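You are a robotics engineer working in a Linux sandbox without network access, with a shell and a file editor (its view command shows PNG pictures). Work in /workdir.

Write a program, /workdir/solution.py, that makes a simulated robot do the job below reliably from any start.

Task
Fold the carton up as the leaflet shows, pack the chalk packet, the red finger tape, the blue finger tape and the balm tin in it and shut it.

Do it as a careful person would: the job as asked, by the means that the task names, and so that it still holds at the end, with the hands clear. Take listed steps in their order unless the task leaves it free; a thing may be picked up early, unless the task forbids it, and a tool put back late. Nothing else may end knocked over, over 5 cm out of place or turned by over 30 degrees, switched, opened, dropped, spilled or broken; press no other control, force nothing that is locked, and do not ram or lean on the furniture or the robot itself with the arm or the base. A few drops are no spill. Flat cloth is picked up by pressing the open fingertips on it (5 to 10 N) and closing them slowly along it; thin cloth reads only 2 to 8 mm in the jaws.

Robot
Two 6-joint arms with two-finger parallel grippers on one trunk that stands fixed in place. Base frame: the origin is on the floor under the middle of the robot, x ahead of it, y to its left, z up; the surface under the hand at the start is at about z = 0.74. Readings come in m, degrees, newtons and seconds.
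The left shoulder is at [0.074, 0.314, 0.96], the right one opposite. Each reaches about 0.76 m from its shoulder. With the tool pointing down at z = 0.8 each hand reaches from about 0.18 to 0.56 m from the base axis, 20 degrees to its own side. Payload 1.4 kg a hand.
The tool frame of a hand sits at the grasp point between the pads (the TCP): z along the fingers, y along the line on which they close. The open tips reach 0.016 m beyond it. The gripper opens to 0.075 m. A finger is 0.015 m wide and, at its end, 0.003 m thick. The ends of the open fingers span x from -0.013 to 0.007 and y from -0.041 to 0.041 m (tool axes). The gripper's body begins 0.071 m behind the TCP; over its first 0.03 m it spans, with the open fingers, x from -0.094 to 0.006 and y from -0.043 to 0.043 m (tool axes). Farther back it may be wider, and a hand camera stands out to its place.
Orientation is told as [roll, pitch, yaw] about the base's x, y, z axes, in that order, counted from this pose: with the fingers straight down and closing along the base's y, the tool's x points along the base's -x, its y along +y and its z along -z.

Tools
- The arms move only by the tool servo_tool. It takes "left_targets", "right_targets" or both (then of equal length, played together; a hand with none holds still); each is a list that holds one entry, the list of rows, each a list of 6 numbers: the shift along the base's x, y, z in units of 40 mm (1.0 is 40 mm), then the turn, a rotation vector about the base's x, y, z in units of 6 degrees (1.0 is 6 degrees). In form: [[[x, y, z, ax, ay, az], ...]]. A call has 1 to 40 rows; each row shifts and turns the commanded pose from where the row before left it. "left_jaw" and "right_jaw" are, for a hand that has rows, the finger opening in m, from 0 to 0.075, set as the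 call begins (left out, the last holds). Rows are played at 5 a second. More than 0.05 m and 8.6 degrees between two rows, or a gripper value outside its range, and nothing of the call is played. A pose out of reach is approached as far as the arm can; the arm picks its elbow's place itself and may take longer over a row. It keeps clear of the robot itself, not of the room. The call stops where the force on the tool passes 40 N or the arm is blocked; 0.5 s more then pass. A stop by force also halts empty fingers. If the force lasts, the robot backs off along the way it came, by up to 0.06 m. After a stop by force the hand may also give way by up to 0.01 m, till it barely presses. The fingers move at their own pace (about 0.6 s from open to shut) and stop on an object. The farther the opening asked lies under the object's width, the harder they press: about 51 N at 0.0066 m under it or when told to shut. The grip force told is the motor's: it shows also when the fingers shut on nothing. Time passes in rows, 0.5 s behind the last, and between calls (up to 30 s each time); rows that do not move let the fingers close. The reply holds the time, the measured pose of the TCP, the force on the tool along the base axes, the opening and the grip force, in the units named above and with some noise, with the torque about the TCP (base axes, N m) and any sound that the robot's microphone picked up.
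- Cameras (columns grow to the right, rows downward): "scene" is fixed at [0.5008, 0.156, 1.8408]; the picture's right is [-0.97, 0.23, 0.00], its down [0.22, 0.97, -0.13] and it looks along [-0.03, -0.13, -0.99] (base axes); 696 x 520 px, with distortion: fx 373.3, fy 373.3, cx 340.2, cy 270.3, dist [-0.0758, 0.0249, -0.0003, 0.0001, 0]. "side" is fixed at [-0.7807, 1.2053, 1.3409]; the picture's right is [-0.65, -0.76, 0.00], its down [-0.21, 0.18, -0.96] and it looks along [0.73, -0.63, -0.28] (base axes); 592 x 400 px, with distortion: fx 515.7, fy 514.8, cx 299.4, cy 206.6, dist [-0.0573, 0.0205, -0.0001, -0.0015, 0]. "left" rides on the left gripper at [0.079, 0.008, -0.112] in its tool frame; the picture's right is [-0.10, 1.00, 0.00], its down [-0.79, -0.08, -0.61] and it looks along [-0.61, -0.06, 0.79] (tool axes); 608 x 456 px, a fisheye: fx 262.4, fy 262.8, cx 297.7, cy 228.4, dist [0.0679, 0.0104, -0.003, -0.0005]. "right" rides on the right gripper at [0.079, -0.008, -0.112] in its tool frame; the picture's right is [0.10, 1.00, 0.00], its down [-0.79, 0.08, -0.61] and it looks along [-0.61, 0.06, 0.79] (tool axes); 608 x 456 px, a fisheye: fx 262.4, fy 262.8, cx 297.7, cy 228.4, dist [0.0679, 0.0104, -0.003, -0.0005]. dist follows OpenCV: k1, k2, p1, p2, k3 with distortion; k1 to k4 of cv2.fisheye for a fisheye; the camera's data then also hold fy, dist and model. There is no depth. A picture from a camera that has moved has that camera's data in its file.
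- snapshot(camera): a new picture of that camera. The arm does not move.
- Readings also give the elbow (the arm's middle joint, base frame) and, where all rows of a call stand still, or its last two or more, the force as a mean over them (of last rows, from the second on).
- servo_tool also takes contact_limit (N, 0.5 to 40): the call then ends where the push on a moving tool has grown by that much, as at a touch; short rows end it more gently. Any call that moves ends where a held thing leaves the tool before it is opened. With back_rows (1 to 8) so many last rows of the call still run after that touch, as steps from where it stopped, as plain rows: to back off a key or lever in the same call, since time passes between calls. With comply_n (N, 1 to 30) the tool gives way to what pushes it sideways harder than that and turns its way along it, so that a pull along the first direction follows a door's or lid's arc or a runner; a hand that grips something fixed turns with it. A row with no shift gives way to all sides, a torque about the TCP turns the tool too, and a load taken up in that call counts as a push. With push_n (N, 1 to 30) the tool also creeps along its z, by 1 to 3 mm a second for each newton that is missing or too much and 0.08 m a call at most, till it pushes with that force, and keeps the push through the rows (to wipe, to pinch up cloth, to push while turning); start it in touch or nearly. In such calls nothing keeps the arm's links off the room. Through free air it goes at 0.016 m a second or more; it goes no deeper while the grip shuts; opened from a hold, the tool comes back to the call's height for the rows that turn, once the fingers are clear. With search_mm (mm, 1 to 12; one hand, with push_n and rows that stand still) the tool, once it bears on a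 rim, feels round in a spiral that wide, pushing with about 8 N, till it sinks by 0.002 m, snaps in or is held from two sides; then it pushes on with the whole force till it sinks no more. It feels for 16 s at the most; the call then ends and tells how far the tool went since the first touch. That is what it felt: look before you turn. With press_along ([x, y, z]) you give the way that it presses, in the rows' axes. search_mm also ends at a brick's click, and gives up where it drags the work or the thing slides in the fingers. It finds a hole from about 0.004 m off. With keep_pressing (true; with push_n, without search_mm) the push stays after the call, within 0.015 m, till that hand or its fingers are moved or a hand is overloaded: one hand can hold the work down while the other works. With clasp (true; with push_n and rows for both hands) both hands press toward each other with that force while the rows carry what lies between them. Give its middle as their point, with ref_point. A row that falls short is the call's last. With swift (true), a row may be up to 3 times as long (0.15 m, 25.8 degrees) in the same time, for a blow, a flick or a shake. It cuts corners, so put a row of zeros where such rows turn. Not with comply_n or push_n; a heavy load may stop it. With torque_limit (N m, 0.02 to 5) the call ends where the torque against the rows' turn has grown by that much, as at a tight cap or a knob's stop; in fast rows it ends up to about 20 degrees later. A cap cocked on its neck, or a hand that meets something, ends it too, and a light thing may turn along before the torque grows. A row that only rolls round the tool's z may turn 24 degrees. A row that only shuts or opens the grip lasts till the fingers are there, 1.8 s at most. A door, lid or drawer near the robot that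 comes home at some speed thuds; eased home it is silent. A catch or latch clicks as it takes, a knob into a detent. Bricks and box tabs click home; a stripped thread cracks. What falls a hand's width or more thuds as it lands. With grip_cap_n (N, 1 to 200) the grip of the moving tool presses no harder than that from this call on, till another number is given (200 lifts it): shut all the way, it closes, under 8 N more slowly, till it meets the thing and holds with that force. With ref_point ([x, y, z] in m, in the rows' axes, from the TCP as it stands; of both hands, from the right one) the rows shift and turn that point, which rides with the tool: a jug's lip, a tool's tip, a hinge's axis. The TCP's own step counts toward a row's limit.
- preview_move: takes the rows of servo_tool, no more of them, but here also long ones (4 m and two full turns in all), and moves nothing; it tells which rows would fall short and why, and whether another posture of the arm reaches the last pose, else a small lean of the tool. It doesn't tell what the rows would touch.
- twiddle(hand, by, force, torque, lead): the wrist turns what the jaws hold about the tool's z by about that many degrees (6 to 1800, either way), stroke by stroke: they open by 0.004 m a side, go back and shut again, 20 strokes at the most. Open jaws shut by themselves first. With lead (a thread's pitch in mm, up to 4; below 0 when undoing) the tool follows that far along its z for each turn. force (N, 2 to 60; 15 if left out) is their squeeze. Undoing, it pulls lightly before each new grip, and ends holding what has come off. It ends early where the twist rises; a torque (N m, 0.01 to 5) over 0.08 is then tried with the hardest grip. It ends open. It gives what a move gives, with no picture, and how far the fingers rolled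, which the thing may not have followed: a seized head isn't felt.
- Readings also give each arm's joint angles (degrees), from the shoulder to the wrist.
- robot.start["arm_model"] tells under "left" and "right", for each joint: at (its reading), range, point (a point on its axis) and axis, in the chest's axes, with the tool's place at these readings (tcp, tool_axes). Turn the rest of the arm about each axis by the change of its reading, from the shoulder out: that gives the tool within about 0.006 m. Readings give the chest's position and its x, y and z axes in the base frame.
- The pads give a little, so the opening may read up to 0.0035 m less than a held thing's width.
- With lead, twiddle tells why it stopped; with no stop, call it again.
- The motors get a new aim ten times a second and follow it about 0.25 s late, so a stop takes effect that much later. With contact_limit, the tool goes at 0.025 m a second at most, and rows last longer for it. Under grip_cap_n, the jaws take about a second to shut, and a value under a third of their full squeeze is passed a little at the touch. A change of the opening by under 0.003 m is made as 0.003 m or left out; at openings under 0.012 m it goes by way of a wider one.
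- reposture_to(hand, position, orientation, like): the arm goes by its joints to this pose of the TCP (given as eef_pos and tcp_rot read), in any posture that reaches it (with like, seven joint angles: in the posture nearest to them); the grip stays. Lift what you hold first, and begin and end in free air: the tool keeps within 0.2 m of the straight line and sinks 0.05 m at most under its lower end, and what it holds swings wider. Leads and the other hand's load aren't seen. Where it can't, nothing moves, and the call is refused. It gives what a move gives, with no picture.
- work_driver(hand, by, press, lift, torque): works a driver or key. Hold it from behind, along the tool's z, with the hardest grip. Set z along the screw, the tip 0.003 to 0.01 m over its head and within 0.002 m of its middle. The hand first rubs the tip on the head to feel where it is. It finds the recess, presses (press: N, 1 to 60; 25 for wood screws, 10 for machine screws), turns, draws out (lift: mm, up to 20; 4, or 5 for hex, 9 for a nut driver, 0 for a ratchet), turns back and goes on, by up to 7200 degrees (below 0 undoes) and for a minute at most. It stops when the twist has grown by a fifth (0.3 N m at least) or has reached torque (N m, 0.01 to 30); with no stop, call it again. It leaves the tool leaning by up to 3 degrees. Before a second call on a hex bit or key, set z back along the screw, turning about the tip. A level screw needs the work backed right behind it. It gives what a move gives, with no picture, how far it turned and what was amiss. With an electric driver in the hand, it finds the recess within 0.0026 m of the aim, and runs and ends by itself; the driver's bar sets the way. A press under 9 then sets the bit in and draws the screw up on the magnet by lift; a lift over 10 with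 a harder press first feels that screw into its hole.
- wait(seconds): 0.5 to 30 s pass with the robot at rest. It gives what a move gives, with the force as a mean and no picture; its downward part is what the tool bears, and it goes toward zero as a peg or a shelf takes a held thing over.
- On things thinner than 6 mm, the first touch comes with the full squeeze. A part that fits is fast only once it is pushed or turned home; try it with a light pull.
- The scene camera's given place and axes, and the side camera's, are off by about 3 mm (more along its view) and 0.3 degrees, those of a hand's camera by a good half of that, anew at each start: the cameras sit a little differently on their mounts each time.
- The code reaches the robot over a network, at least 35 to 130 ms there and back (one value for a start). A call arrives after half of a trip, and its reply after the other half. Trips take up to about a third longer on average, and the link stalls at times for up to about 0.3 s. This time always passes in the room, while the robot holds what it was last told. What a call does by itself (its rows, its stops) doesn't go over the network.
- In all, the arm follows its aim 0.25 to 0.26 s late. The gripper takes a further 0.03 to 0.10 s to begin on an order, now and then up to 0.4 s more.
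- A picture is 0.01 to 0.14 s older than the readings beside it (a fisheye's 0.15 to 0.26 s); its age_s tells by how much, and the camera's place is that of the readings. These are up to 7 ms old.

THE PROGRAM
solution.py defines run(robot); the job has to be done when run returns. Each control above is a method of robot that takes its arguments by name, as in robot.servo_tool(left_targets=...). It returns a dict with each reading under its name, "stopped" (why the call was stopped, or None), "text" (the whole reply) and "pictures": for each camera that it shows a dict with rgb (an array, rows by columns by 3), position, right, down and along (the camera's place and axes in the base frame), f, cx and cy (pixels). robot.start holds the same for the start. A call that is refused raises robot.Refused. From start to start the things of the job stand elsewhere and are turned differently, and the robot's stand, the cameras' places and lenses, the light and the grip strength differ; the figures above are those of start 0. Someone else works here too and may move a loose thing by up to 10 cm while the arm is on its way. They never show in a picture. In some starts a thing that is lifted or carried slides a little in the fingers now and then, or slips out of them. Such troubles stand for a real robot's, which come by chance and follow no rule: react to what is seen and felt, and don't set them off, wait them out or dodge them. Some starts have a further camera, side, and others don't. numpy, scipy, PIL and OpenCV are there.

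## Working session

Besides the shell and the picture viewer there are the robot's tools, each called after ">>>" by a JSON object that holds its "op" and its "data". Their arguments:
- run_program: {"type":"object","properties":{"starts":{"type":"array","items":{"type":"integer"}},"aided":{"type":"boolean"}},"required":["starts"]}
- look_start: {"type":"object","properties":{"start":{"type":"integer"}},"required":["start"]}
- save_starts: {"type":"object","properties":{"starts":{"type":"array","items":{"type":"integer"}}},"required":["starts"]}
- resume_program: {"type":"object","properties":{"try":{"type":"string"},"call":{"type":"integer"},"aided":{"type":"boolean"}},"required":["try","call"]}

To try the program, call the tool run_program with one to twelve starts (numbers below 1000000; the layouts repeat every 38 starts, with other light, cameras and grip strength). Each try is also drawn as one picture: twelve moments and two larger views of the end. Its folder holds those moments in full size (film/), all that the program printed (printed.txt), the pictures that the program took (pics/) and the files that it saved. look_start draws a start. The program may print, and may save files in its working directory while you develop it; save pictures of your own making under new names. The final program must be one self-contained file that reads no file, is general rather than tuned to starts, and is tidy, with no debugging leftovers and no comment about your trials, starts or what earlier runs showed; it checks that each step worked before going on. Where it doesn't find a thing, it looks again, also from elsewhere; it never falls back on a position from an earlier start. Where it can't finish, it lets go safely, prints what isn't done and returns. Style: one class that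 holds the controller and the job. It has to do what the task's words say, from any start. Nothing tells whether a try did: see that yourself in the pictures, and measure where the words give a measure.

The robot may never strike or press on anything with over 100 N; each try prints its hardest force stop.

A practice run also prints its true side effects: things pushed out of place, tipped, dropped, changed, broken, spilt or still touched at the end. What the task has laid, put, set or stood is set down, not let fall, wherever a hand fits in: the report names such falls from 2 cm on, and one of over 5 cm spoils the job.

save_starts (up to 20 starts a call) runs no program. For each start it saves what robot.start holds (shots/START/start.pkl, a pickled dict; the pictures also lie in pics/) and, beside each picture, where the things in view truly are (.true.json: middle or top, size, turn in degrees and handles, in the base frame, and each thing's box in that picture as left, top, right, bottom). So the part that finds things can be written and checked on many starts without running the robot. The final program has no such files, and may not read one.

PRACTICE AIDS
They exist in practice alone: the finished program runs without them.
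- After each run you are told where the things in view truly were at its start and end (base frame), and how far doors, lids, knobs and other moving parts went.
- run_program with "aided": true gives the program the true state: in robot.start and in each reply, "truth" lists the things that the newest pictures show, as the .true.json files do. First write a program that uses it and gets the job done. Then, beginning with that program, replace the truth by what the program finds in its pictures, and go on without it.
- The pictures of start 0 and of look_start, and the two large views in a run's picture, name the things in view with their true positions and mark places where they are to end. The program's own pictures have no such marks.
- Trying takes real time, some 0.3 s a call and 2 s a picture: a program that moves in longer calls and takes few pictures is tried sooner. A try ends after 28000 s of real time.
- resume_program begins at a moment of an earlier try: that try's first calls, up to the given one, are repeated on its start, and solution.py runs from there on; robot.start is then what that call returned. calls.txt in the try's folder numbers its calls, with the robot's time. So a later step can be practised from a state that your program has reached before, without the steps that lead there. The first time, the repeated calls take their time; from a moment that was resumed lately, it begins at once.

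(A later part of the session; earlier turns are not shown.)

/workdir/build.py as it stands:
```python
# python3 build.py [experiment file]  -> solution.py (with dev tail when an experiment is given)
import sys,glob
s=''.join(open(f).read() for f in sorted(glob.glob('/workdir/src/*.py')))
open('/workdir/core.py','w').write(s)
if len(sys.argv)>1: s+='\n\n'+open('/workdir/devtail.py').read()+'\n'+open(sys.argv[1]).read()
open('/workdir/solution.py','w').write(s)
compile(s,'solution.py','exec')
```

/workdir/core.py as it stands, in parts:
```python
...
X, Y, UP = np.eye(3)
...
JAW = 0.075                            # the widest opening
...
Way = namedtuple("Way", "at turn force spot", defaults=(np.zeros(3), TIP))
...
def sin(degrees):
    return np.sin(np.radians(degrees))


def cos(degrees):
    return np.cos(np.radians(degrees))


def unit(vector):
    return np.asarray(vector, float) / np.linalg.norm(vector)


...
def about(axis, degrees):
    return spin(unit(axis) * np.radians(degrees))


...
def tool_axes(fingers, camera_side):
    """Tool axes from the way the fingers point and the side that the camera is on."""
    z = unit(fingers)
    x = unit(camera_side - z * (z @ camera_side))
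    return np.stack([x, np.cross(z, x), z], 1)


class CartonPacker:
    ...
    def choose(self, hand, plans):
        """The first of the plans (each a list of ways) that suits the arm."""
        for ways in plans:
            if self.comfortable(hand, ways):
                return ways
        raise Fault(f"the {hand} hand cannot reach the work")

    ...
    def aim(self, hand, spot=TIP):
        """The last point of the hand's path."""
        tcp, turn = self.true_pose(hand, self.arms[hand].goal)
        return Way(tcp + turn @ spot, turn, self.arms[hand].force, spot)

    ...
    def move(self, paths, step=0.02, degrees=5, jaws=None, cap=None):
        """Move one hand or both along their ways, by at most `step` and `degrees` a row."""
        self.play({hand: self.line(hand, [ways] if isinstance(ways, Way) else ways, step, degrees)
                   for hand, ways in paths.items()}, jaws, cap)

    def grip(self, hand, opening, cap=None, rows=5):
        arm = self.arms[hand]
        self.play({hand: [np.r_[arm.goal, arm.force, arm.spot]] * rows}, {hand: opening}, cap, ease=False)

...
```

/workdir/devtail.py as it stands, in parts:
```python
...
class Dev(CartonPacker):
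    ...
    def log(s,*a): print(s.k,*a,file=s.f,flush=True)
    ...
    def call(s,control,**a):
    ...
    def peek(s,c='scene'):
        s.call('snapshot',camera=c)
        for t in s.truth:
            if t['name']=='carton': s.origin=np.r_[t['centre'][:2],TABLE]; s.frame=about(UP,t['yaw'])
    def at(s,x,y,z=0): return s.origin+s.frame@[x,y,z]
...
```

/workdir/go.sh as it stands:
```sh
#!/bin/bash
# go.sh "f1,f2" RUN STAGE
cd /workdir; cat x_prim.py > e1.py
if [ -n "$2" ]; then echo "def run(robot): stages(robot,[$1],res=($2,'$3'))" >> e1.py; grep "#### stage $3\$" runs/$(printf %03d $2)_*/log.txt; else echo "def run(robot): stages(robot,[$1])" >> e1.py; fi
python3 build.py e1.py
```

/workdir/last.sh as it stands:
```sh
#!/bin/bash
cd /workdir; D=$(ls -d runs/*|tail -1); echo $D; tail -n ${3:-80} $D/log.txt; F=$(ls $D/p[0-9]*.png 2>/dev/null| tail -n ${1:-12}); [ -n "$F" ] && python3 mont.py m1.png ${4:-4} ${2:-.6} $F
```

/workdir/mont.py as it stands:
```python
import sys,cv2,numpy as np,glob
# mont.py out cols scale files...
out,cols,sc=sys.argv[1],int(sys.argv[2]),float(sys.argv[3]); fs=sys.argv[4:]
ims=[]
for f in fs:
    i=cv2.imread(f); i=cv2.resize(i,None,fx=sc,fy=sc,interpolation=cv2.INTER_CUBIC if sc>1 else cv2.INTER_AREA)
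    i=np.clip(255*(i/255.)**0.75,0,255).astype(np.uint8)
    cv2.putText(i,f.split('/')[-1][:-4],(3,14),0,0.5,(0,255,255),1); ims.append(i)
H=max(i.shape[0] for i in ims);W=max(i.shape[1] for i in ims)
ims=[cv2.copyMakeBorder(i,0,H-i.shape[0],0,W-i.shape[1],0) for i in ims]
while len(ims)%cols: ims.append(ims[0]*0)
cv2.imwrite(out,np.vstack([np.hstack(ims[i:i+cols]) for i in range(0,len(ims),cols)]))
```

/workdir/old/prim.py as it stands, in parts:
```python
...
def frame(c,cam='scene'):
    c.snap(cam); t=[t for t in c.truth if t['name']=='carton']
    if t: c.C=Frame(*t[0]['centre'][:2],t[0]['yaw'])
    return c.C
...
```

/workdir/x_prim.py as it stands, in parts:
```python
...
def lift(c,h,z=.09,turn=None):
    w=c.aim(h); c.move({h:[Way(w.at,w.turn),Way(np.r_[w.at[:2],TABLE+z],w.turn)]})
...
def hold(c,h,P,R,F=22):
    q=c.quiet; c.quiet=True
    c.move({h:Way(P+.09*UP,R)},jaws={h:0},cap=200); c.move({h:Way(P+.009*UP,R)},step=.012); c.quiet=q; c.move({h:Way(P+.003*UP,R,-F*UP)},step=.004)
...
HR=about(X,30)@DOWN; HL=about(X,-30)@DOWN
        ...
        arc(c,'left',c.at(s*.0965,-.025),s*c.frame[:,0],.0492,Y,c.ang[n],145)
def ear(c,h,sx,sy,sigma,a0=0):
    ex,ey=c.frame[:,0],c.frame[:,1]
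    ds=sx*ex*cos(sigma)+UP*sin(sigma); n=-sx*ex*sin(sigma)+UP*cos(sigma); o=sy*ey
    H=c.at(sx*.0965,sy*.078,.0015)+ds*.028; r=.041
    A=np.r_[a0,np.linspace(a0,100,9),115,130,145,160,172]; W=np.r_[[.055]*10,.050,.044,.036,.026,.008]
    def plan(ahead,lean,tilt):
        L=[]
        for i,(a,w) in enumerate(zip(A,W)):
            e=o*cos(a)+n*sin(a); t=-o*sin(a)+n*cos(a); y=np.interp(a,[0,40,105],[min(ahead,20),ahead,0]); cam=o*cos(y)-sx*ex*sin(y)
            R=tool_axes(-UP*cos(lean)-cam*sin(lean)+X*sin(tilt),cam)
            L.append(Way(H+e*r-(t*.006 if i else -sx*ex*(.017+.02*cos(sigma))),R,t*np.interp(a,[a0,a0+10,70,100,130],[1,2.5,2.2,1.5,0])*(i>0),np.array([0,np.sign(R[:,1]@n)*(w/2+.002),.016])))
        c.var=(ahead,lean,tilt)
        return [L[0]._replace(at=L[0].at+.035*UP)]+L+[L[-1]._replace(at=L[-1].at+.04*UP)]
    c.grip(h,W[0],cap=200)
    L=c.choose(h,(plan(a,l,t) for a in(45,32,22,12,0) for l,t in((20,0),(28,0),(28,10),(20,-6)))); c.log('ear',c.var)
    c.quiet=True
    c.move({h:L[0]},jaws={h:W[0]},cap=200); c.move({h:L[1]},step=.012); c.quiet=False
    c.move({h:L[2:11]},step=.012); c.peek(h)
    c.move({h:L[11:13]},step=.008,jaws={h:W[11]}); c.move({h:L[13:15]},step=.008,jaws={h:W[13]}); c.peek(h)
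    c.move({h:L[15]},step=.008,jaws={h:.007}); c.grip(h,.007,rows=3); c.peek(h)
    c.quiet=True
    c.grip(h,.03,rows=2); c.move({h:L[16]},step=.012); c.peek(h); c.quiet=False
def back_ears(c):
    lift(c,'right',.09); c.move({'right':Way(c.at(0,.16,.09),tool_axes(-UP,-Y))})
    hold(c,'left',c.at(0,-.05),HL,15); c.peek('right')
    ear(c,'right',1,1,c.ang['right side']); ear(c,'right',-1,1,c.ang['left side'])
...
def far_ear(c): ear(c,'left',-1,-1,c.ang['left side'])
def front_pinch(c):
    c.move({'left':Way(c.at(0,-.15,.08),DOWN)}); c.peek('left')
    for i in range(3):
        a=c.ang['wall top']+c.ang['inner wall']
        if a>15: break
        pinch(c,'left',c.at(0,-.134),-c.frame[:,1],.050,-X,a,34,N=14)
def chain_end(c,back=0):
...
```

```bash
cd /workdir && ./last.sh 20 .55 200 5
```

```text
runs/037_start23
216 #### stage far_ear
217 l [486. 131. 807.] err [-2.8  3.6 -4.6] dr [-0. -3.  1.] F [-3.  1.  4.] w 55.0 g 0.0
218 ear (45, 20, 0)
224 l [460. 162. 781.] err [ 4.5 -1.5 -3.7] dr [-1. -4.  1.] F [-3.  1.  2.] w 55.0 g 0.1
225     left bw=4 lfe=106 rbe=95 lbe=88 ls=80 ([0.39, 0.081, 0.747], -176.0, 4)
227 l [458. 146. 777.] err [-3.9  2.9 -4.6] dr [-1. -2.  1.] F [-3.  2.  2.] w 44.2 g 0.2
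229 l [474. 135. 771.] err [-3.9  5.1 -3.7] dr [-0. -2.  1.] F [-3.  1.  3.] w 26.2 g 0.4
230     left lfe=153 ls=68 rbe=95 lbe=88 ([0.39, 0.082, 0.741], -176.0, 0)
232 l [483. 135. 773.] err [-1.7  7.8  1.4] dr [-0. -3.  1.] F [-3.  0.  1.] w 9.3 g 30.2
233 l [483. 135. 773.] err [-1.8  7.8  1.5] dr [-0. -3.  1.] F [-3.  0.  1.] w 9.3 g 30.5
234     left lfe=172 ls=78 rbe=95 lbe=88 ([0.39, 0.082, 0.741], -176.0, 0)
238     left lfe=98 ls=68 rbe=95 lbe=88 rs=72 ([0.39, 0.082, 0.742], -176.0, 0)
238 #### stage front_pinch
240 l [375. 234. 817.] err [-4.9  2.1 -2.9] dr [ 4. -0. -1.] F [-0. -1.  2.] w 29.4 g 0.0
241     left rbe=95 lbe=88 rfe=95 lfe=98 ([0.39, 0.082, 0.742], -176.0, 0)
257 pinch a0=-0 N=14 F=3 P=25 w0=66.9,66.6 | 12 w65.0 g15.1 | 23 w36.5 g0.0
258     left wt=1 rbe=95 lbe=87 rfe=95 lfe=98 ([0.39, 0.082, 0.742], -176.0, 0)
276 pinch a0=1 N=14 F=3 P=25 w0=66.6,65.6 | 12 w64.3 g12.3 | 23 w55.7 g7.7 | 34 w48.6 g12.5
277     left iw=8 wt=4 rbe=95 lbe=87 rfe=95 lfe=98 ([0.39, 0.082, 0.742], -176.0, 0)
295 pinch a0=11 N=14 F=3 P=25 w0=67.2,66.9 | 12 w64.6 g10.2 | 23 w52.8 g7.7 | 34 w47.0 g10.4
296     left iw=17 wt=4 rbe=95 lbe=87 rfe=95 lfe=98 ([0.39, 0.082, 0.742], -176.0, 0)
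296 #### stage front_up
298 r [398. -25. 843.] err [0.2 1.  3.3] dr [ 1.  1. -0.] F [-0.  1. -3.] w 0.0 g 36.3
304 r [377.  72. 745.] err [-4.   1.   1.6] dr [ 0. -0.  0.] F [ -0.  -1. -21.] w 0.0 g 36.5
305     left iw=17 wt=4 rbe=95 rs=72 rfe=95 lbe=87 lfe=98 ls=69 ([0.39, 0.082, 0.741], -176.0, 0)
307 l [376. 278. 798.] err [-0.8  4.  -1.7] dr [ 4. -1.  1.] F [0. 1. 5.] w 74.9 g 0.0
309 l [371. 276. 742.] err [-5.6  1.6 -3.4] dr [ 3. -1.  1.] F [-1.  1.  6.] w 74.9 g 0.1
311 l [374. 249. 746.] err [-4.7 -0.8  1.2] dr [ 2. -0.  1.] F [-0. -0.  4.] w 74.9 g 0.8
312     left iw=18 wt=6 rbe=95 rs=72 rfe=95 lbe=87 lfe=98 ls=69 ([0.39, 0.082, 0.741], -176.0, 0)
314 l [375. 223. 784.] err [-5.5  0.6  3.7] dr [ 2. -0.  1.] F [ 0. -2.  5.] w 74.9 g 0.8
315     left iw=35 wt=16 fw=19 rbe=95 rs=72 rfe=95 lfe=98 lbe=87 ls=69 ([0.39, 0.082, 0.741], -176.0, 0)
317 l [377. 191. 808.] err [-5.4 -1.1  3.3] dr [ 2. -1.  1.] F [ 0. -1.  6.] w 74.9 g 0.5
318     left iw=32 wt=15 rbe=95 fw=52 rs=72 rfe=95 lbe=87 lfe=98 ls=69 ([0.39, 0.082, 0.741], -176.0, 0)
320 l [380. 142. 810.] err [-5.5 -3.7  2.2] dr [ 2. -0.  0.] F [0. 0. 5.] w 74.9 g 0.2
321     left iw=26 wt=12 rbe=95 rs=72 fw=94 rfe=102 lbe=87 lfe=101 ls=69 ([0.39, 0.082, 0.741], -176.0, 0)
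323 l [380. 252. 861.] err [2.2 0.8 0.5] dr [ 3. -1.  1.] F [-0.  2.  5.] w 74.9 g 0.1
324     left rbe=95 rs=72 iw=19 rfe=95 lbe=87 fw=45 ls=69 wt=7 lfe=98 ([0.39, 0.082, 0.741], -176.0, 0)
324 #### stage front_roll
326 l [379. 237. 856.] err [-0.5 -0.4 -3.6] dr [ 3. -1. -1.] F [ 0.  1. 10.] w 74.9 g 0.1
328 l [376. 238. 806.] err [-3.1  0.6 -6.6] dr [ 4. -0. -1.] F [ 0.  1. 13.] w 74.9 g 0.0
330 l [387. 161. 825.] err [ 3.4 -5.7  0.1] dr [ 2. -1. -1.] F [ 1. -1.  9.] w 74.9 g 0.1
331     left iw=24 wt=9 fw=80 rbe=95 rs=72 lfe=98 rfe=95 lbe=87 ls=69 ([0.39, 0.082, 0.741], -176.0, 0)
333 l [390. 126. 815.] err [  3.4 -10.6  -2.8] dr [ 1. -1. -1.] F [ 1. -1.  6.] w 74.9 g 0.0
334     left iw=34 wt=16 fw=96 rbe=95 rs=72 lfe=108 rfe=113 lbe=87 ls=69 ([0.39, 0.082, 0.741], -176.0, 0)
336 l [391. 117. 803.] err [ 3.9 -5.7 10.5] dr [ 1. -2. -1.] F [ 1.  1. -2.] w 74.9 g 0.1
337     left wt=21 iw=47 fw=99 rbe=95 rs=70 lfe=122 rfe=125 lbe=87 ls=71 ([0.39, 0.082, 0.741], -176.0, 0)
339 l [392. 118. 800.] err [  5.4 -11.8  35.2] dr [-2. -1. -0.] F [  2.   2. -11.] w 74.9 g 0.5
340     left wt=21 iw=52 fw=99 rbe=95 lfe=125 rs=71 rfe=127 lbe=87 ls=73 ([0.39, 0.082, 0.741], -176.0, 0)
342 l [393. 114. 800.] err [  7.  -22.8  40.9] dr [-4. -1. -1.] F [  2.   1. -13.] w 45.1 g 0.1
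343     left iw=54 wt=22 fw=99 rbe=95 lfe=126 rs=72 rfe=128 lbe=87 ls=74 ([0.39, 0.082, 0.741], -176.0, 0)
345 l [393. 131. 798.] err [  8.4 -29.4  41.9] dr [-4. -2. -1.] F [  3.   1. -14.] w 9.3 g 5.5
346 l [393. 131. 798.] err [  8.4 -28.5  41.6] dr [-4. -2. -1.] F [  3.   1. -13.] w 6.1 g 6.4
347     left iw=53 wt=24 fw=99 rbe=95 lfe=131 rs=73 rfe=133 lbe=87 ls=74 ([0.39, 0.082, 0.741], -176.0, 0)
348 l [394. 116. 799.] err [  9.8 -44.1  43.4] dr [-6. -2. -1.] F [  3.   3. -10.] w 39.4 g 0.1
349     left iw=53 wt=25 fw=98 rbe=95 rs=74 lfe=131 rfe=132 lbe=87 ls=74 ([0.39, 0.082, 0.741], -176.0, 0)
351 l [386. 156. 841.] err [ 1.9 -3.5  1. ] dr [ 2. -1. -0.] F [ 0. -0.  2.] w 40.0 g 0.0
352     left iw=29 wt=12 rbe=95 rs=73 fw=57 lbe=87 rfe=95 lfe=98 ls=73 ([0.39, 0.082, 0.741], -176.0, 0)
352 #### stage end
```

View /workdir/m1.png

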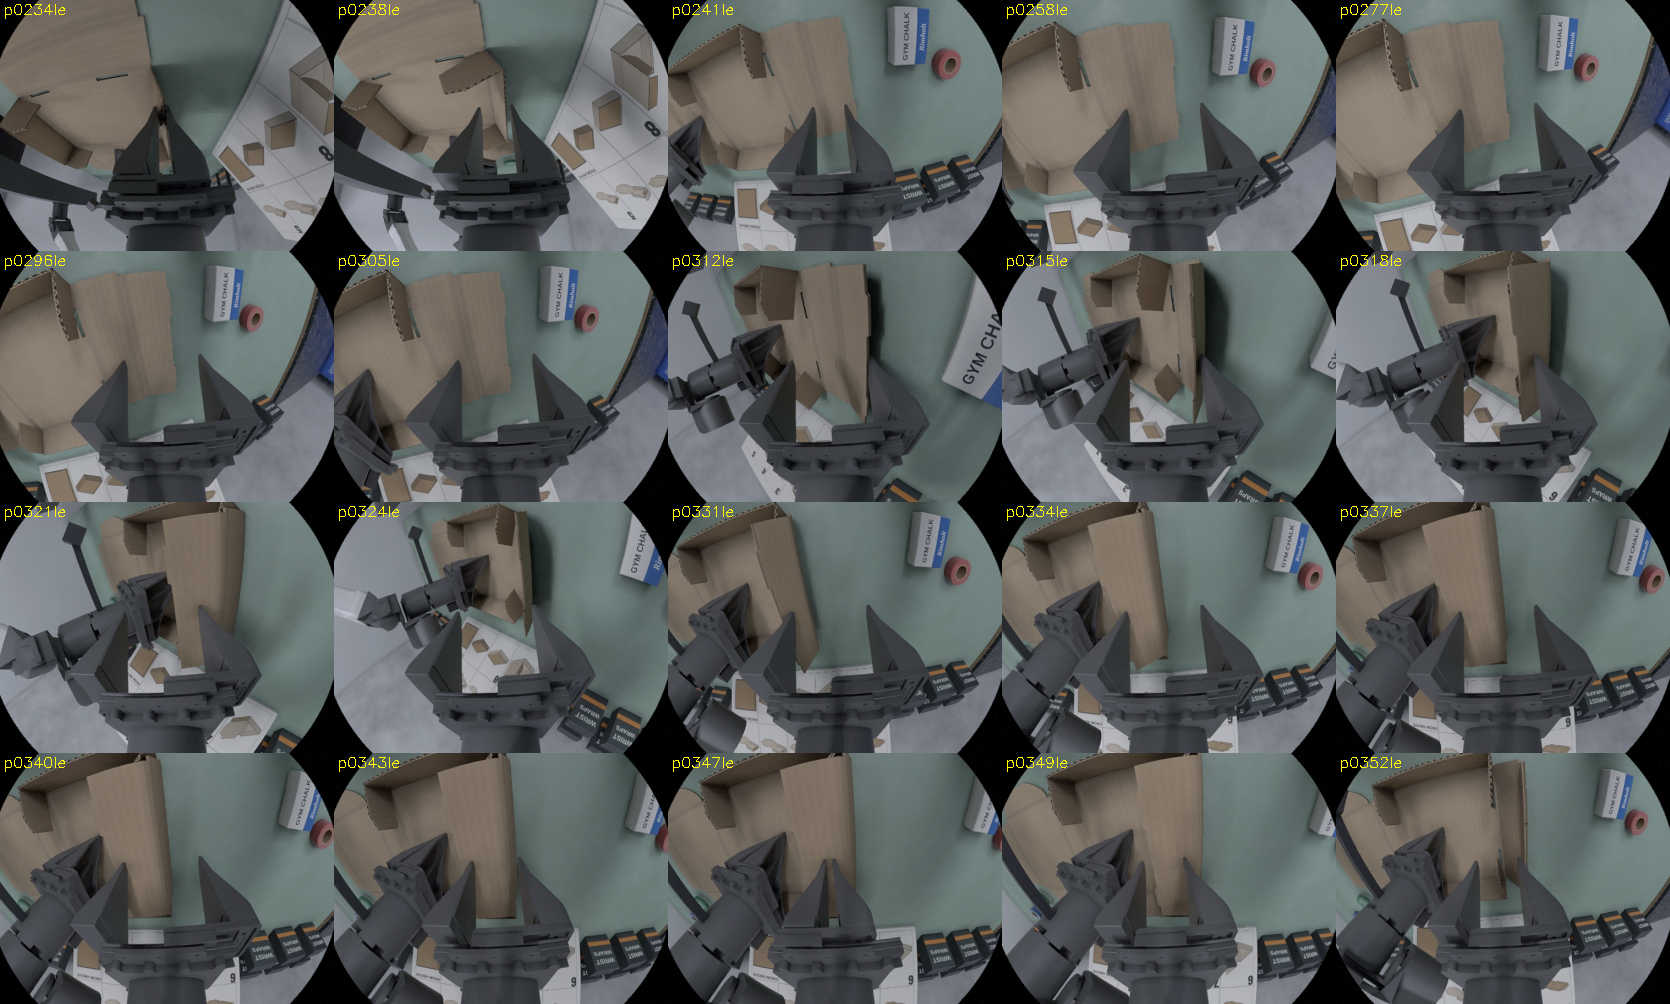

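```bash
cd /workdir
grep "####" runs/027*/log.txt; python3 - <<'E'
s=open('x_prim.py').read()
s+='''
def press(c,h,H,u,r,cam,end,F,secs,lean=15,tilt=7):
    e=np.cross(UP,u); e=e*np.sign(e@cam)
    R=about(np.cross(UP,e),lean)@tool_axes(-u*sin(tilt)-UP*cos(tilt),e); T=np.array([.002,np.sign(R[:,1]@u)*JAW/2,.016])
    rad=lambda a:u*cos(a)+UP*sin(a); tan=lambda a:-u*sin(a)+UP*cos(a); c.quiet=True
    P=lambda a:H+.0015*UP+rad(a)*(r-.011)-tan(a)*.0015
    c.move({h:[Way(H+u*.035+UP*.08,R,spot=T),Way(H+u*.035+UP*.035,R,spot=T)]},step=.015)
    c.quiet=False
    c.move({h:[Way(P(a),R,tan(a)*np.interp(a,[70,135,end+.1],[0,5,F]),T) for a in np.linspace(75,end,14)]},step=.01); c.peek(h)
    for t in secs: c.call('wait',seconds=t); c.peek(h)
    c.quiet=True; c.move({h:[Way(H+rad(a)*(r-.008)-tan(a)*.003,R,spot=T) for a in np.arange(end,85,-12)]+[Way(H+u*.012+UP*.08,R,spot=T)]},step=.015); c.peek(h); c.quiet=False
def creep(c):
    s=1; H=c.at(s*.0965,-.025); u=s*c.frame[:,0]
    press(c,'left',H,u,.0492,Y,140,5.5,[15,15])
    press(c,'left',H,u,.0492,Y,140,5.5,[30,30])
    press(c,'left',H,u,.0492,Y,140,5.5,[30,30,30,30])
    s=-1; H=c.at(s*.0965,-.025); u=s*c.frame[:,0]; c.move({'left':Way(c.at(0,-.05,.1),c.aim('left').turn)})
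    press(c,'left',H,u,.0492,Y,146,8,[])
    press(c,'left',H,u,.0492,Y,146,8,[30])
    press(c,'left',H,u,.0492,Y,152,11,[])
    press(c,'left',H,u,.0492,Y,160,14,[])
    c.call('wait',seconds=30); c.peek('left')
'''
open('x_prim.py','w').write(s)
E
./go.sh creep 27 end
```

```text
0 #### stage place
14 #### stage pinches
76 #### stage arcs
107 #### stage end
107 #### stage end
```

>>> {"op": "resume_program", "data": {"try": "runs/027_start23", "call": 107, "aided": true}}

```text
start 23: the program ran to its end; ended at 503 s after 78 calls; force stops 0; side effects: kit box is still touched; picture: runs/038_start23/film.png
truly, at the start (base frame, m): carton middle [0.348, 0.058, 0.741], turned -174.0 degrees; chalk packet middle [0.317, 0.348, 0.752], turned -179.0 degrees; carton inside top [0.348, 0.057, 0.743], turned -174.0 degrees; finger tape middle [0.357, 0.425, 0.75], turned -7.0 degrees; finger tape middle [0.62, -0.343, 0.75], turned 4.0 degrees; balm tin middle [0.534, -0.228, 0.75], turned 34.0 degrees; carton inner wall middle [0.332, 0.219, 0.741], turned to -0.0 degrees (shut 90.0, open 0.0); carton wall top middle [0.335, 0.192, 0.741], turned to -0.0 degrees (shut 90.0, open 0.0); carton front wall middle [0.338, 0.164, 0.741], turned to -0.0 degrees (shut 90.0, open 0.0); carton left front ear middle [0.458, 0.177, 0.741], turned to -0.0 degrees (shut 90.0, open 0.0); carton right back ear middle [0.238, -0.059, 0.741], turned to 0.0 degrees (shut 90.0, open 0.0); carton right front ear middle [0.217, 0.153, 0.741], turned to -0.0 degrees (shut 90.0, open 0.0); carton right lid wing middle [0.259, -0.162, 0.741], turned to 0.0 degrees (shut 90.0, open 0.0); carton back wall middle [0.359, -0.047, 0.741], turned to -0.0 degrees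 (shut 90.0, open 0.0); carton right side middle [0.228, 0.046, 0.741], turned to 0.0 degrees (shut 90.0, open 0.0); carton lid middle [0.369, -0.148, 0.741], turned to 0.0 degrees (shut 90.0, open 0.0)
truly, at the end (base frame, m): carton middle [0.391, 0.083, 0.741], turned -176.0 degrees; chalk packet middle [0.317, 0.348, 0.752], turned -179.0 degrees; carton inside top [0.391, 0.082, 0.743], turned -176.0 degrees; finger tape middle [0.357, 0.425, 0.75], turned -7.0 degrees; finger tape middle [0.62, -0.343, 0.75], turned 4.0 degrees; balm tin middle [0.534, -0.228, 0.75], turned 34.0 degrees; carton back wall middle [0.398, -0.023, 0.742], turned to 0.0 degrees (shut 90.0, open 0.0); carton left side middle [0.489, 0.09, 0.766], turned to 85.9 degrees (shut 90.0, open 0.0); carton right back ear middle [0.298, -0.029, 0.766], turned to -0.7 degrees (shut 90.0, open 0.0); carton left back ear middle [0.501, -0.014, 0.766], turned to -10.8 degrees (shut 90.0, open 0.0); carton left front ear middle [0.487, 0.197, 0.766], turned to -10.8 degrees (shut 90.0, open 0.0); carton right side middle [0.291, 0.076, 0.766], turned to 82.8 degrees (shut 90.0, open 0.0); carton lid middle [0.405, -0.123, 0.742], turned to -0.0 degrees (shut 90.0, open 0.0); carton front wall middle [0.383, 0.189, 0.742], turned to 0.0 degrees (shut 90.0, open 0.0); carton wall top middle [0.381, 0.217, 0.742], turned to -0.0 degrees (shut 90.0, open 0.0); carton right lid wing middle [0.295, -0.134, 0.742], turned to 0.1 degrees (shut 90.0, open 0.0)
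truly, parts that move: carton inner wall turns from 90 (shut) to 0 (open) degrees: -0 at the start, -0 to -0 on the way, -0 at the end; carton wall top turns from 90 (shut) to 0 (open) degrees: -0 at the start, -0 to -0 on the way, -0 at the end; carton front wall turns from 90 (shut) to 0 (open) degrees: -0 at the start, -0 to -0 on the way, 0 at the end; carton left front ear turns from 90 (shut) to 0 (open) degrees: -0 at the start, -24.6 to -0 on the way, -10.8 at the end; carton right back ear turns from 90 (shut) to 0 (open) degrees: 0 at the start, -10.1 to 0 on the way, -0.7 at the end; carton right front ear turns from 90 (shut) to 0 (open) degrees: -0 at the start, -10.1 to -0 on the way, -0.7 at the end; carton right lid wing turns from 90 (shut) to 0 (open) degrees: 0 at the start, 0 to 0.1 on the way, 0.1 at the end; carton back wall turns from 90 (shut) to 0 (open) degrees: -0 at the start, -0 to -0 on the way, 0 at the end
```

```bash
cd /workdir && ./last.sh 5 .55 200 5 | cut -c1-110
```

```text
runs/038_start23
107 #### stage creep
111 l [324. 101. 768.] err [ 3.5 -0.   0.3] dr [-0. -1.  0.] F [ 3.  0. -5.] w 74.9 g 0.1
112     left rs=138 rbe=-5 rfe=-5 lbe=-1 ls=74 ([0.39, 0.082, 0.741], -176.0, 0)
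114     left rs=139 rbe=-9 rfe=-9 lbe=-1 ls=74 ([0.391, 0.082, 0.741], -176.0, 0)
116     left rs=139 rbe=-9 rfe=-9 lbe=-1 ls=74 ([0.391, 0.082, 0.741], -176.0, 0)
119     left rs=82 rbe=-1 rfe=-1 lbe=-1 ls=74 ([0.391, 0.082, 0.741], -176.0, 0)
123 l [324. 100. 767.] err [ 4.2 -0.9 -0.1] dr [-0. -1.  0.] F [ 3.  0. -4.] w 74.9 g 0.3
124     left rs=138 rbe=-5 rfe=-5 lbe=-1 ls=74 ([0.391, 0.082, 0.741], -176.0, 0)
126     left rs=139 rbe=-9 rfe=-9 lbe=-1 ls=74 ([0.392, 0.082, 0.741], -176.0, 0)
128     left rs=139 rbe=-10 rfe=-10 lbe=-1 ls=74 ([0.392, 0.082, 0.741], -176.0, 0)
131     left rs=83 rbe=-1 rfe=-1 lbe=-1 ls=74 ([0.392, 0.082, 0.741], -176.0, 0)
135 l [326. 100. 767.] err [ 5.7 -1.  -0.2] dr [-1. -1.  1.] F [ 3.  1. -4.] w 74.9 g 0.3
136     left rs=138 rbe=-5 rfe=-5 lbe=-1 ls=74 ([0.392, 0.082, 0.741], -176.0, 0)
138     left rs=139 rbe=-9 rfe=-9 lbe=-1 ls=74 ([0.393, 0.082, 0.741], -176.0, 0)
140     left rs=139 rbe=-10 rfe=-10 lbe=-1 ls=74 ([0.393, 0.083, 0.741], -176.0, 0)
142     left rs=139 rbe=-10 rfe=-10 lbe=-1 ls=74 ([0.393, 0.083, 0.741], -176.0, 0)
144     left rs=139 rbe=-10 rfe=-10 lbe=-1 ls=74 ([0.394, 0.083, 0.741], -176.0, 0)
147     left rs=83 rbe=-1 rfe=-1 lbe=-1 ls=74 ([0.394, 0.083, 0.741], -176.0, 0)
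149 l [390. 133. 838.] err [-0.3  0.1 -2.3] dr [-0.  1.  0.] F [-0.  0.  1.] w 74.9 g 0.1
153 l [468. 114. 767.] err [10.7  1.1  3.1] dr [-1. -2.  0.] F [-6. -0. -6.] w 74.9 g 0.1
154     left ls=139 lfe=-8 lbe=-8 rbe=-1 rs=83 ([0.393, 0.083, 0.741], -176.0, 0)
157     left ls=79 rbe=-1 lfe=-1 lbe=-1 rs=83 ([0.393, 0.083, 0.741], -176.0, 0)
161 l [467. 115. 768.] err [9.4 2.  3.5] dr [-1. -2.  0.] F [-6. -0. -6.] w 74.9 g 0.0
162     left ls=139 lfe=-9 lbe=-9 rbe=-1 rs=83 ([0.393, 0.083, 0.741], -176.0, 0)
164     left ls=141 lfe=-13 lbe=-13 rbe=-1 rs=83 ([0.391, 0.083, 0.741], -176.0, 0)
167     left ls=84 rbe=-1 lfe=-1 lbe=-1 rs=83 ([0.391, 0.083, 0.741], -176.0, 0)
171 l [465. 113. 766.] err [9.2 0.9 5.2] dr [-1. -2. -0.] F [ -6.  -0. -10.] w 74.9 g 0.2
172     left ls=142 lfe=-14 lbe=-14 rbe=-1 rs=83 ([0.391, 0.083, 0.741], -176.0, 0)
175     left ls=84 rbe=-1 lbe=-4 lfe=-4 rs=83 ([0.391, 0.083, 0.741], -176.0, 0)
179 l [462. 114. 764.] err [8.3 1.8 8.1] dr [-1. -2.  0.] F [ -6.  -1. -15.] w 74.9 g 0.1
180     left ls=146 lfe=-24 lbe=-24 rbe=-1 rs=83 ([0.391, 0.083, 0.741], -176.0, 0)
183     left ls=86 rbe=-1 lfe=-11 lbe=-11 rs=83 ([0.391, 0.083, 0.741], -176.0, 0)
185     left ls=86 rbe=-1 lbe=-11 lfe=-11 rs=83 ([0.391, 0.083, 0.741], -176.0, 0)
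185 #### stage end
```

```bash
cd /workdir
python3 - <<'E'
s=open('x_prim.py').read()
a=s.index('def ear('); b=s.index('def back_ears')
s=s[:a]+'''def ear(c,h,sx,sy,sigma,a0=0,last=.022):
    ex,ey=c.frame[:,0],c.frame[:,1]
    ds=sx*ex*cos(sigma)+UP*sin(sigma); n=-sx*ex*sin(sigma)+UP*cos(sigma); o=sy*ey
    H=c.at(sx*.0965,sy*.078,.0015)+ds*.026; r=.041
    end=180-np.degrees(np.arcsin((last-.006)/r))
    A=np.r_[a0,np.linspace(a0,50,6),50,65,80,100,115,130,145,end]; W=np.r_[[0]*7,[.055]*4,.050,.044,.034,last]
    def plan(ahead,lean,tilt):
        L=[]
        for i,(a,w) in enumerate(zip(A,W)):
            e=o*cos(a)+n*sin(a); t=-o*sin(a)+n*cos(a); y=np.interp(a,[a0,40,105],[min(ahead,20),ahead,0]); cam=o*cos(y)-sx*ex*sin(y)
            R=tool_axes(-UP*cos(lean)-cam*sin(lean)+X*sin(tilt),cam)
            L.append(Way(H+e*r-(t*.006 if i else -sx*ex*(.017+.02*max(0,cos(sigma)))),R,t*np.interp(a,[a0,a0+10,70,100,130],[1,2.5,2.2,1.5,0])*(i>0),np.array([0,np.sign(R[:,1]@n)*(w/2+.002),.016])))
        c.var=(ahead,lean,tilt)
        return [L[0]._replace(at=L[0].at+.035*UP)]+L+[L[-1]._replace(at=L[-1].at+.04*UP)]
    c.quiet=True; c.grip(h,.055,cap=200,rows=3)
    L=c.choose(h,(plan(a,l,t) for a in(45,32,22,12,0) for l,t in((20,0),(28,0),(20,-6),(28,6),(28,12)))); c.log('ear',sx,sy,c.var)
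    c.move({h:L[0]},jaws={h:0},cap=200); c.move({h:L[1]},step=.012)
    c.move({h:L[2:8]},step=.012); c.peek(h); c.move({h:L[8]},step=.012,jaws={h:.055}); c.move({h:L[9:12]},step=.012); c.peek(h)
    c.move({h:L[12:14]},step=.008,jaws={h:W[12]}); c.peek(h); c.quiet=False; c.move({h:L[14:16]},step=.008,jaws={h:last}); c.peek(h)
    c.quiet=True
    c.move({h:L[16]},step=.008,jaws={h:last+.012}); c.peek(h); c.quiet=False
def sides(c):
    c.peek('left')
    for s in(1,-1):
        c.move({'left':Way(c.at(0,-.05,.1),c.aim('left').turn)})
        press(c,'left',c.at(s*.0965,-.025),s*c.frame[:,0],.0492,Y,152,17,[20])
def back_ears(c):
    lift(c,'right',.09); c.move({'right':Way(c.at(0,.16,.09),tool_axes(-UP,-Y))})
    hold(c,'left',c.at(0,-.05),HL,15); c.peek('right')
    ear(c,'right',1,1,c.ang['right side'],c.ang['right back ear'],.016); ear(c,'right',-1,1,c.ang['left side'],c.ang['left back ear'],.016)
def front_ears(c):
    lift(c,'left',.09); c.move({'left':Way(c.at(0,-.16,.09),tool_axes(-UP,Y))}); lift(c,'right',.1)
    hold(c,'right',c.at(0,.108),HR,24); c.peek('left')
    ear(c,'left',1,-1,c.ang['right side'],c.ang['right front ear']); ear(c,'left',-1,-1,c.ang['left side'],c.ang['left front ear'])
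'''+s[s.index('def front_pinch'):]
s=s.replace("tan(a)*np.interp(a,[70,135,end+.1],[0,5,F]),T)","unit(tan(a)-UP*np.interp(a,[120,150],[0,1]))*np.interp(a,[70,135,end+.1],[0,5,F]),T)")
s=s.replace("a,34,N=14)","a,34,N=11)")
open('x_prim.py','w').write(s)
E
./go.sh sides,back_ears,front_ears,front_pinch,front_up,front_roll 27 end
```

```text
107 #### stage end
```

>>> {"op": "resume_program", "data": {"try": "runs/027_start23", "call": 107, "aided": true}}

```text
start 23: the program ran to its end; ended at 467 s after 238 calls; force stops 0; side effects: kit box is still touched; picture: runs/039_start23/film.png
truly, at the start (base frame, m): carton middle [0.348, 0.058, 0.741], turned -174.0 degrees; chalk packet middle [0.317, 0.348, 0.752], turned -179.0 degrees; carton inside top [0.348, 0.057, 0.743], turned -174.0 degrees; finger tape middle [0.357, 0.425, 0.75], turned -7.0 degrees; finger tape middle [0.62, -0.343, 0.75], turned 4.0 degrees; balm tin middle [0.534, -0.228, 0.75], turned 34.0 degrees; carton inner wall middle [0.332, 0.219, 0.741], turned to -0.0 degrees (shut 90.0, open 0.0); carton wall top middle [0.335, 0.192, 0.741], turned to -0.0 degrees (shut 90.0, open 0.0); carton front wall middle [0.338, 0.164, 0.741], turned to -0.0 degrees (shut 90.0, open 0.0); carton left front ear middle [0.458, 0.177, 0.741], turned to -0.0 degrees (shut 90.0, open 0.0); carton right back ear middle [0.238, -0.059, 0.741], turned to 0.0 degrees (shut 90.0, open 0.0); carton right front ear middle [0.217, 0.153, 0.741], turned to -0.0 degrees (shut 90.0, open 0.0); carton right lid wing middle [0.259, -0.162, 0.741], turned to 0.0 degrees (shut 90.0, open 0.0); carton back wall middle [0.359, -0.047, 0.741], turned to -0.0 degrees (shut 90.0, open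 0.0); carton right side middle [0.228, 0.046, 0.741], turned to 0.0 degrees (shut 90.0, open 0.0); carton lid middle [0.369, -0.148, 0.741], turned to 0.0 degrees (shut 90.0, open 0.0)
truly, at the end (base frame, m): carton middle [0.39, 0.082, 0.741], turned -176.0 degrees; chalk packet middle [0.317, 0.348, 0.752], turned -179.0 degrees; carton inside top [0.39, 0.081, 0.743], turned -176.0 degrees; finger tape middle [0.357, 0.425, 0.75], turned -7.0 degrees; finger tape middle [0.62, -0.343, 0.75], turned 4.0 degrees; balm tin middle [0.534, -0.228, 0.75], turned 34.0 degrees; carton inner wall middle [0.383, 0.19, 0.808], turned to 56.5 degrees (shut 90.0, open 0.0); carton wall top middle [0.383, 0.196, 0.783], turned to 1.1 degrees (shut 90.0, open 0.0); carton back wall middle [0.396, -0.024, 0.742], turned to 0.0 degrees (shut 90.0, open 0.0); carton front wall middle [0.384, 0.179, 0.761], turned to 52.0 degrees (shut 90.0, open 0.0); carton left back ear middle [0.466, 0.007, 0.768], turned to 87.4 degrees (shut 90.0, open 0.0); carton left side middle [0.488, 0.089, 0.766], turned to 85.5 degrees (shut 90.0, open 0.0); carton right side middle [0.269, 0.075, 0.745], turned to 7.9 degrees (shut 90.0, open 0.0); carton left front ear middle [0.454, 0.168, 0.768], turned to 83.9 degrees (shut 90.0, open 0.0); carton right back ear middle [0.276, -0.031, 0.745], turned to -0.5 degrees (shut 90.0, open 0.0); carton right front ear middle [0.266, 0.171, 0.768], turned to 52.3 degrees (shut 90.0, open 0.0)
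truly, parts that move: carton inner wall turns from 90 (shut) to 0 (open) degrees: -0 at the start, -0 to 98.1 on the way, 56.5 at the end; carton wall top turns from 90 (shut) to 0 (open) degrees: -0 at the start, -0 to 13.9 on the way, 1.1 at the end; carton front wall turns from 90 (shut) to 0 (open) degrees: -0 at the start, -7.5 to 93.4 on the way, 52 at the end; carton left front ear turns from 90 (shut) to 0 (open) degrees: -0 at the start, -46.1 to 153 on the way, 83.9 at the end; carton right back ear turns from 90 (shut) to 0 (open) degrees: 0 at the start, -75.8 to 7.8 on the way, -0.5 at the end; carton right front ear turns from 90 (shut) to 0 (open) degrees: -0 at the start, -75.8 to 93 on the way, 52.3 at the end; carton right lid wing turns from 90 (shut) to 0 (open) degrees: 0 at the start, 0 to 0.1 on the way, 0.1 at the end; carton back wall turns from 90 (shut) to 0 (open) degrees: -0 at the start, -5.2 to 2.7 on the way, 0 at the end
```

```bash
cd /workdir && ./last.sh 20 .55 200 5 | sed 's/(\[0.*//' | cut -c1-130
```

```text
runs/039_start23
107 #### stage sides
108     left rs=74 rbe=-1 lbe=-1 rfe=-1 ls=74 
110 l [386. 130. 839.] err [-0.2 -0.6 -0.9] dr [-0.  0.  0.] F [0. 0. 0.] w 74.9 g 0.0
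114 l [331.  99. 764.] err [ 6.4 -2.7  2.8] dr [-0. -1.  0.] F [  4.   0. -18.] w 74.9 g 0.0
115     left rs=148 rbe=-32 rfe=-32 lbe=-1 ls=74 
117     left rs=160 rbe=-76 rfe=-76 lbe=-1 ls=74 
120     left rs=96 rfe=-43 rbe=-43 lbe=-1 ls=74 
122 l [388. 132. 838.] err [ 0.5  0.  -2. ] dr [-0.  0.  0.] F [-0.  0.  1.] w 74.9 g 0.0
126 l [462. 111. 765.] err [ 9.4 -0.1  4.1] dr [-1. -2. -0.] F [ -6.  -0. -16.] w 74.9 g 0.5
127     left ls=145 lfe=-23 lbe=-23 rbe=-43 rs=96 
129     left ls=151 lfe=-46 lbe=-42 rbe=-43 rs=96 
132     left ls=90 rbe=-43 lfe=-24 lbe=-22 rs=96 
132 #### stage back_ears
134 r [391.  19. 831.] err [-3.1  2.4  0.6] dr [1. 1. 0.] F [ 0. -0. -1.] w 0.0 g 37.4
136 r [398. -77. 827.] err [-3.1  0.4 -3.2] dr [-0.  0. -0.] F [ 0. -0.  0.] w 0.0 g 37.0
142 l [382. 131. 741.] err [-4.5 -0.9 -1.8] dr [0. 1. 0.] F [ -0.   1. -14.] w 0.0 g 37.2
143     right rs=96 rfe=-43 ls=90 lfe=-24 lbe=-22 
145 ear 1 1 (45, 20, 0)
152     right rbe=8 fw=1 bw=-4 rs=126 rfe=-43 ls=90 lfe=-24 
157     right rbe=7 fw=1 rs=130 rfe=-43 bw=-5 ls=90 lfe=-24 
160     right fw=1 rs=134 rfe=-43 ls=90 lfe=-24 
162 r [302.  21. 761.] err [-12.9 -16.3  -5. ] dr [-4.  3. -0.] F [ 1.  2. -1.] w 15.4 g 0.1
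163     right fw=1 rbe=-5 rs=114 rfe=-43 ls=90 lfe=-24 
166     right fw=1 rs=96 rbe=-5 rfe=-43 ls=90 lfe=-24 
168 ear -1 1 (45, 28, 0)
175     right lbe=60 fw=1 rs=96 rfe=-43 ls=92 
180     right lbe=109 fw=1 ls=83 rs=96 rfe=-43 lfe=-24 
183     right lbe=124 fw=1 ls=82 rs=96 rfe=-43 lfe=-24 
185 r [473.  40. 767.] err [-0.5 -8.1 -0.5] dr [-1.  0. -1.] F [-0.  1. -0.] w 16.3 g 0.5
186     right lbe=161 fw=1 ls=87 rs=96 rfe=-43 lfe=-24 
189     right fw=1 lbe=88 ls=83 rs=96 rfe=-43 lfe=-24 
189 #### stage front_ears
191 l [387. 132. 830.] err [ 0.6 -0.1  0.2] dr [-1.  0.  1.] F [-1. -1. -3.] w 0.0 g 37.2
193 l [376. 243. 828.] err [-3.1  0.  -2. ] dr [-0.  0.  0.] F [-0.  0.  1.] w 0.0 g 37.2
195 r [486.  47. 839.] err [ 3.1 -1.7 -1.3] dr [-1. -0. -0.] F [-0.  1.  1.] w 28.2 g 0.2
201 r [391. -26. 742.] err [-6.7 -1.6 -0.6] dr [ 0.  1. -0.] F [ -1.  -1. -25.] w 0.0 g 39.3
202     left lbe=88 rbe=-5 fw=1 rs=96 
204 ear 1 -1 (45, 20, 0)
211     left bw=1 rfe=17 rbe=-5 lbe=88 fw=-5 wt=2 iw=2 rs=110 
216     left bw=1 rfe=18 rbe=-5 lbe=88 rs=111 fw=-6 wt=2 iw=2 
219     left bw=1 rfe=15 rbe=-5 lbe=88 rs=109 fw=-4 wt=2 iw=2 
221 l [296. 132. 758.] err [-18.1  12.5  -7.1] dr [2. 4. 1.] F [ 1. -1.  1.] w 21.8 g 0.1
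222     left rfe=5 rs=111 rbe=-5 lbe=88 wt=1 iw=1 
225     left rs=96 rfe=3 lbe=88 rbe=-5 fw=-1 
227 ear -1 -1 (45, 20, 0)
234     left bw=3 lfe=60 iw=1 lbe=87 rbe=-5 ls=92 
239     left lfe=111 ls=85 lbe=87 rbe=-5 iw=1 
242     left lfe=127 ls=84 lbe=87 rbe=-5 iw=1 
244 l [463. 135. 772.] err [-2.3  4.5  1.8] dr [1. 1. 0.] F [ 1. -1. -1.] w 21.8 g 0.6
245     left lfe=153 ls=89 lbe=87 rbe=-5 iw=1 
248     left lfe=81 ls=82 lbe=87 rbe=-5 rs=96 
248 #### stage front_pinch
250 l [373. 231. 818.] err [-6.7 -0.4 -1.7] dr [ 0.  1. -0.] F [0. 0. 1.] w 33.9 g 0.0
251     left lbe=87 rbe=-5 iw=1 rfe=3 lfe=81 
269 pinch a0=2 N=11 F=3 P=25 w0=66.6,64.6 | 12 w62.1 g12.7 | 23 w50.2 g6.7 | 34 w34.2 g0.0
270     left iw=10 wt=1 lbe=87 rbe=-5 rfe=4 lfe=68 
288 pinch a0=10 N=11 F=3 P=25 w0=66.9,66.9 | 12 w64.6 g8.9 | 23 w62.4 g9.4 | 34 w57.3 g6.7
289     left iw=24 wt=1 lbe=87 rbe=-5 lfe=68 rfe=4 
289 #### stage front_up
291 r [399. -25. 842.] err [ 1.4 -0.3  2.2] dr [ 1.  1. -1.] F [-0.  1. -3.] w 0.0 g 39.8
297 r [379.  71. 744.] err [-1.9 -1.   0.8] dr [-0. -0. -0.] F [ -0.  -1. -21.] w 0.0 g 40.4
298     left iw=24 wt=1 rs=78 lbe=87 ls=91 lfe=68 rfe=4 rbe=-5 
300 l [375. 274. 799.] err [-2.1  0.4 -0.7] dr [1. 1. 0.] F [0. 0. 1.] w 74.9 g 0.1
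302 l [369. 272. 742.] err [-7.3 -1.9 -2.8] dr [-0.  1.  0.] F [-0.  0.  1.] w 74.9 g 0.1
304 l [372. 240. 745.] err [-6.5 -6.6 -0.1] dr [-1.  1.  0.] F [-0. -0.  1.] w 74.9 g 0.1
305     left iw=25 wt=1 fw=2 rs=78 lfe=68 lbe=87 rfe=4 ls=91 rbe=-5 
307 l [370. 230. 763.] err [-10.    6.5 -17. ] dr [ 2.  1. -0.] F [-0. -3.  6.] w 74.9 g 0.2
308     left iw=46 wt=7 fw=2 bw=1 lfe=68 rs=63 lbe=87 rfe=5 ls=91 rbe=-5 
310 l [374. 193. 804.] err [-8.3 -0.2 -0.8] dr [-0.  1.  1.] F [ 0. -4.  0.] w 74.9 g 0.0
311     left iw=43 wt=9 fw=50 lbe=87 lfe=79 rs=8 ls=80 rfe=51 
313 l [380. 139. 810.] err [-5.2 -6.8  2.8] dr [-2.  0. -0.] F [ 0. -1. -1.] w 74.9 g 0.1
314     left iw=39 wt=8 fw=92 lbe=87 rs=6 ls=80 lfe=101 rfe=92 
316 l [378. 250. 861.] err [ 0.1 -1.6  0.7] dr [-0. -0.  0.] F [-0.  0. -0.] w 74.9 g 0.0
317     left iw=26 lbe=87 rs=9 ls=80 fw=43 wt=2 lfe=81 rbe=-1 rfe=44 
317 #### stage front_roll
319 l [379. 237. 860.] err [ 0.  -2.7  0.2] dr [-1.  0. -0.] F [0. 1. 0.] w 74.9 g 0.0
321 l [373. 238. 807.] err [-5.6 -1.5 -3.4] dr [0. 0. 0.] F [0. 1. 3.] w 74.9 g 0.0
323 l [381. 160. 825.] err [-2.9 -6.2  0.2] dr [-1.  0. -0.] F [ 0. -1.  2.] w 74.9 g 0.1
324     left iw=34 wt=4 fw=79 lbe=87 lfe=87 rs=6 ls=80 rfe=79 
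326 l [385. 126. 817.] err [ -0.8 -11.8  -1.5] dr [-3. -0. -0.] F [ 0. -1. -2.] w 74.9 g 0.0
327     left iw=46 wt=10 fw=93 lfe=105 lbe=87 rs=6 ls=80 rfe=92 
329 l [387. 118. 792.] err [-0.4 -5.1  0.3] dr [-1. -0.  0.] F [-0.  1. -5.] w 74.9 g 0.1
330     left wt=14 iw=77 fw=93 lfe=109 lbe=87 rs=6 ls=80 rfe=93 
332 l [389. 120. 791.] err [  2.6 -10.4  26.2] dr [-4. -0.  1.] F [  0.   2. -16.] w 74.9 g 0.0
333     left wt=14 iw=82 fw=93 lfe=108 lbe=87 rs=6 ls=81 rfe=93 
335 l [388. 119. 789.] err [  2.3 -19.6  29.9] dr [-5.  0. -0.] F [  1.   2. -14.] w 45.1 g 0.6
336     left iw=88 wt=11 fw=92 lfe=107 lbe=87 rs=6 ls=82 rfe=92 
338 l [387. 154. 794.] err [ 2.2 -6.9 38.1] dr [-2.  0. -0.] F [  2.  -1. -19.] w 12.2 g 21.0
339 l [387. 155. 794.] err [ 2.1 -5.7 38.4] dr [-2.  0. -0.] F [  2.  -2. -19.] w 9.9 g 30.3
340     left wt=7 iw=98 fw=92 lfe=104 lbe=87 ls=84 rs=6 rfe=91 
341 l [387. 158. 790.] err [ 2.7 -2.7 34. ] dr [-1.  0.  0.] F [  1.  -2. -17.] w 39.7 g 0.0
342     left wt=12 iw=96 fw=91 lfe=104 lbe=87 ls=85 rs=6 rfe=91 
344 l [384. 159. 841.] err [-0.9 -2.2  0.5] dr [-1. -0.  0.] F [-0.  1. -0.] w 40.0 g 0.0
345     left iw=56 wt=1 fw=52 lbe=87 ls=86 rs=8 lfe=84 rfe=52 
345 #### stage end
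```

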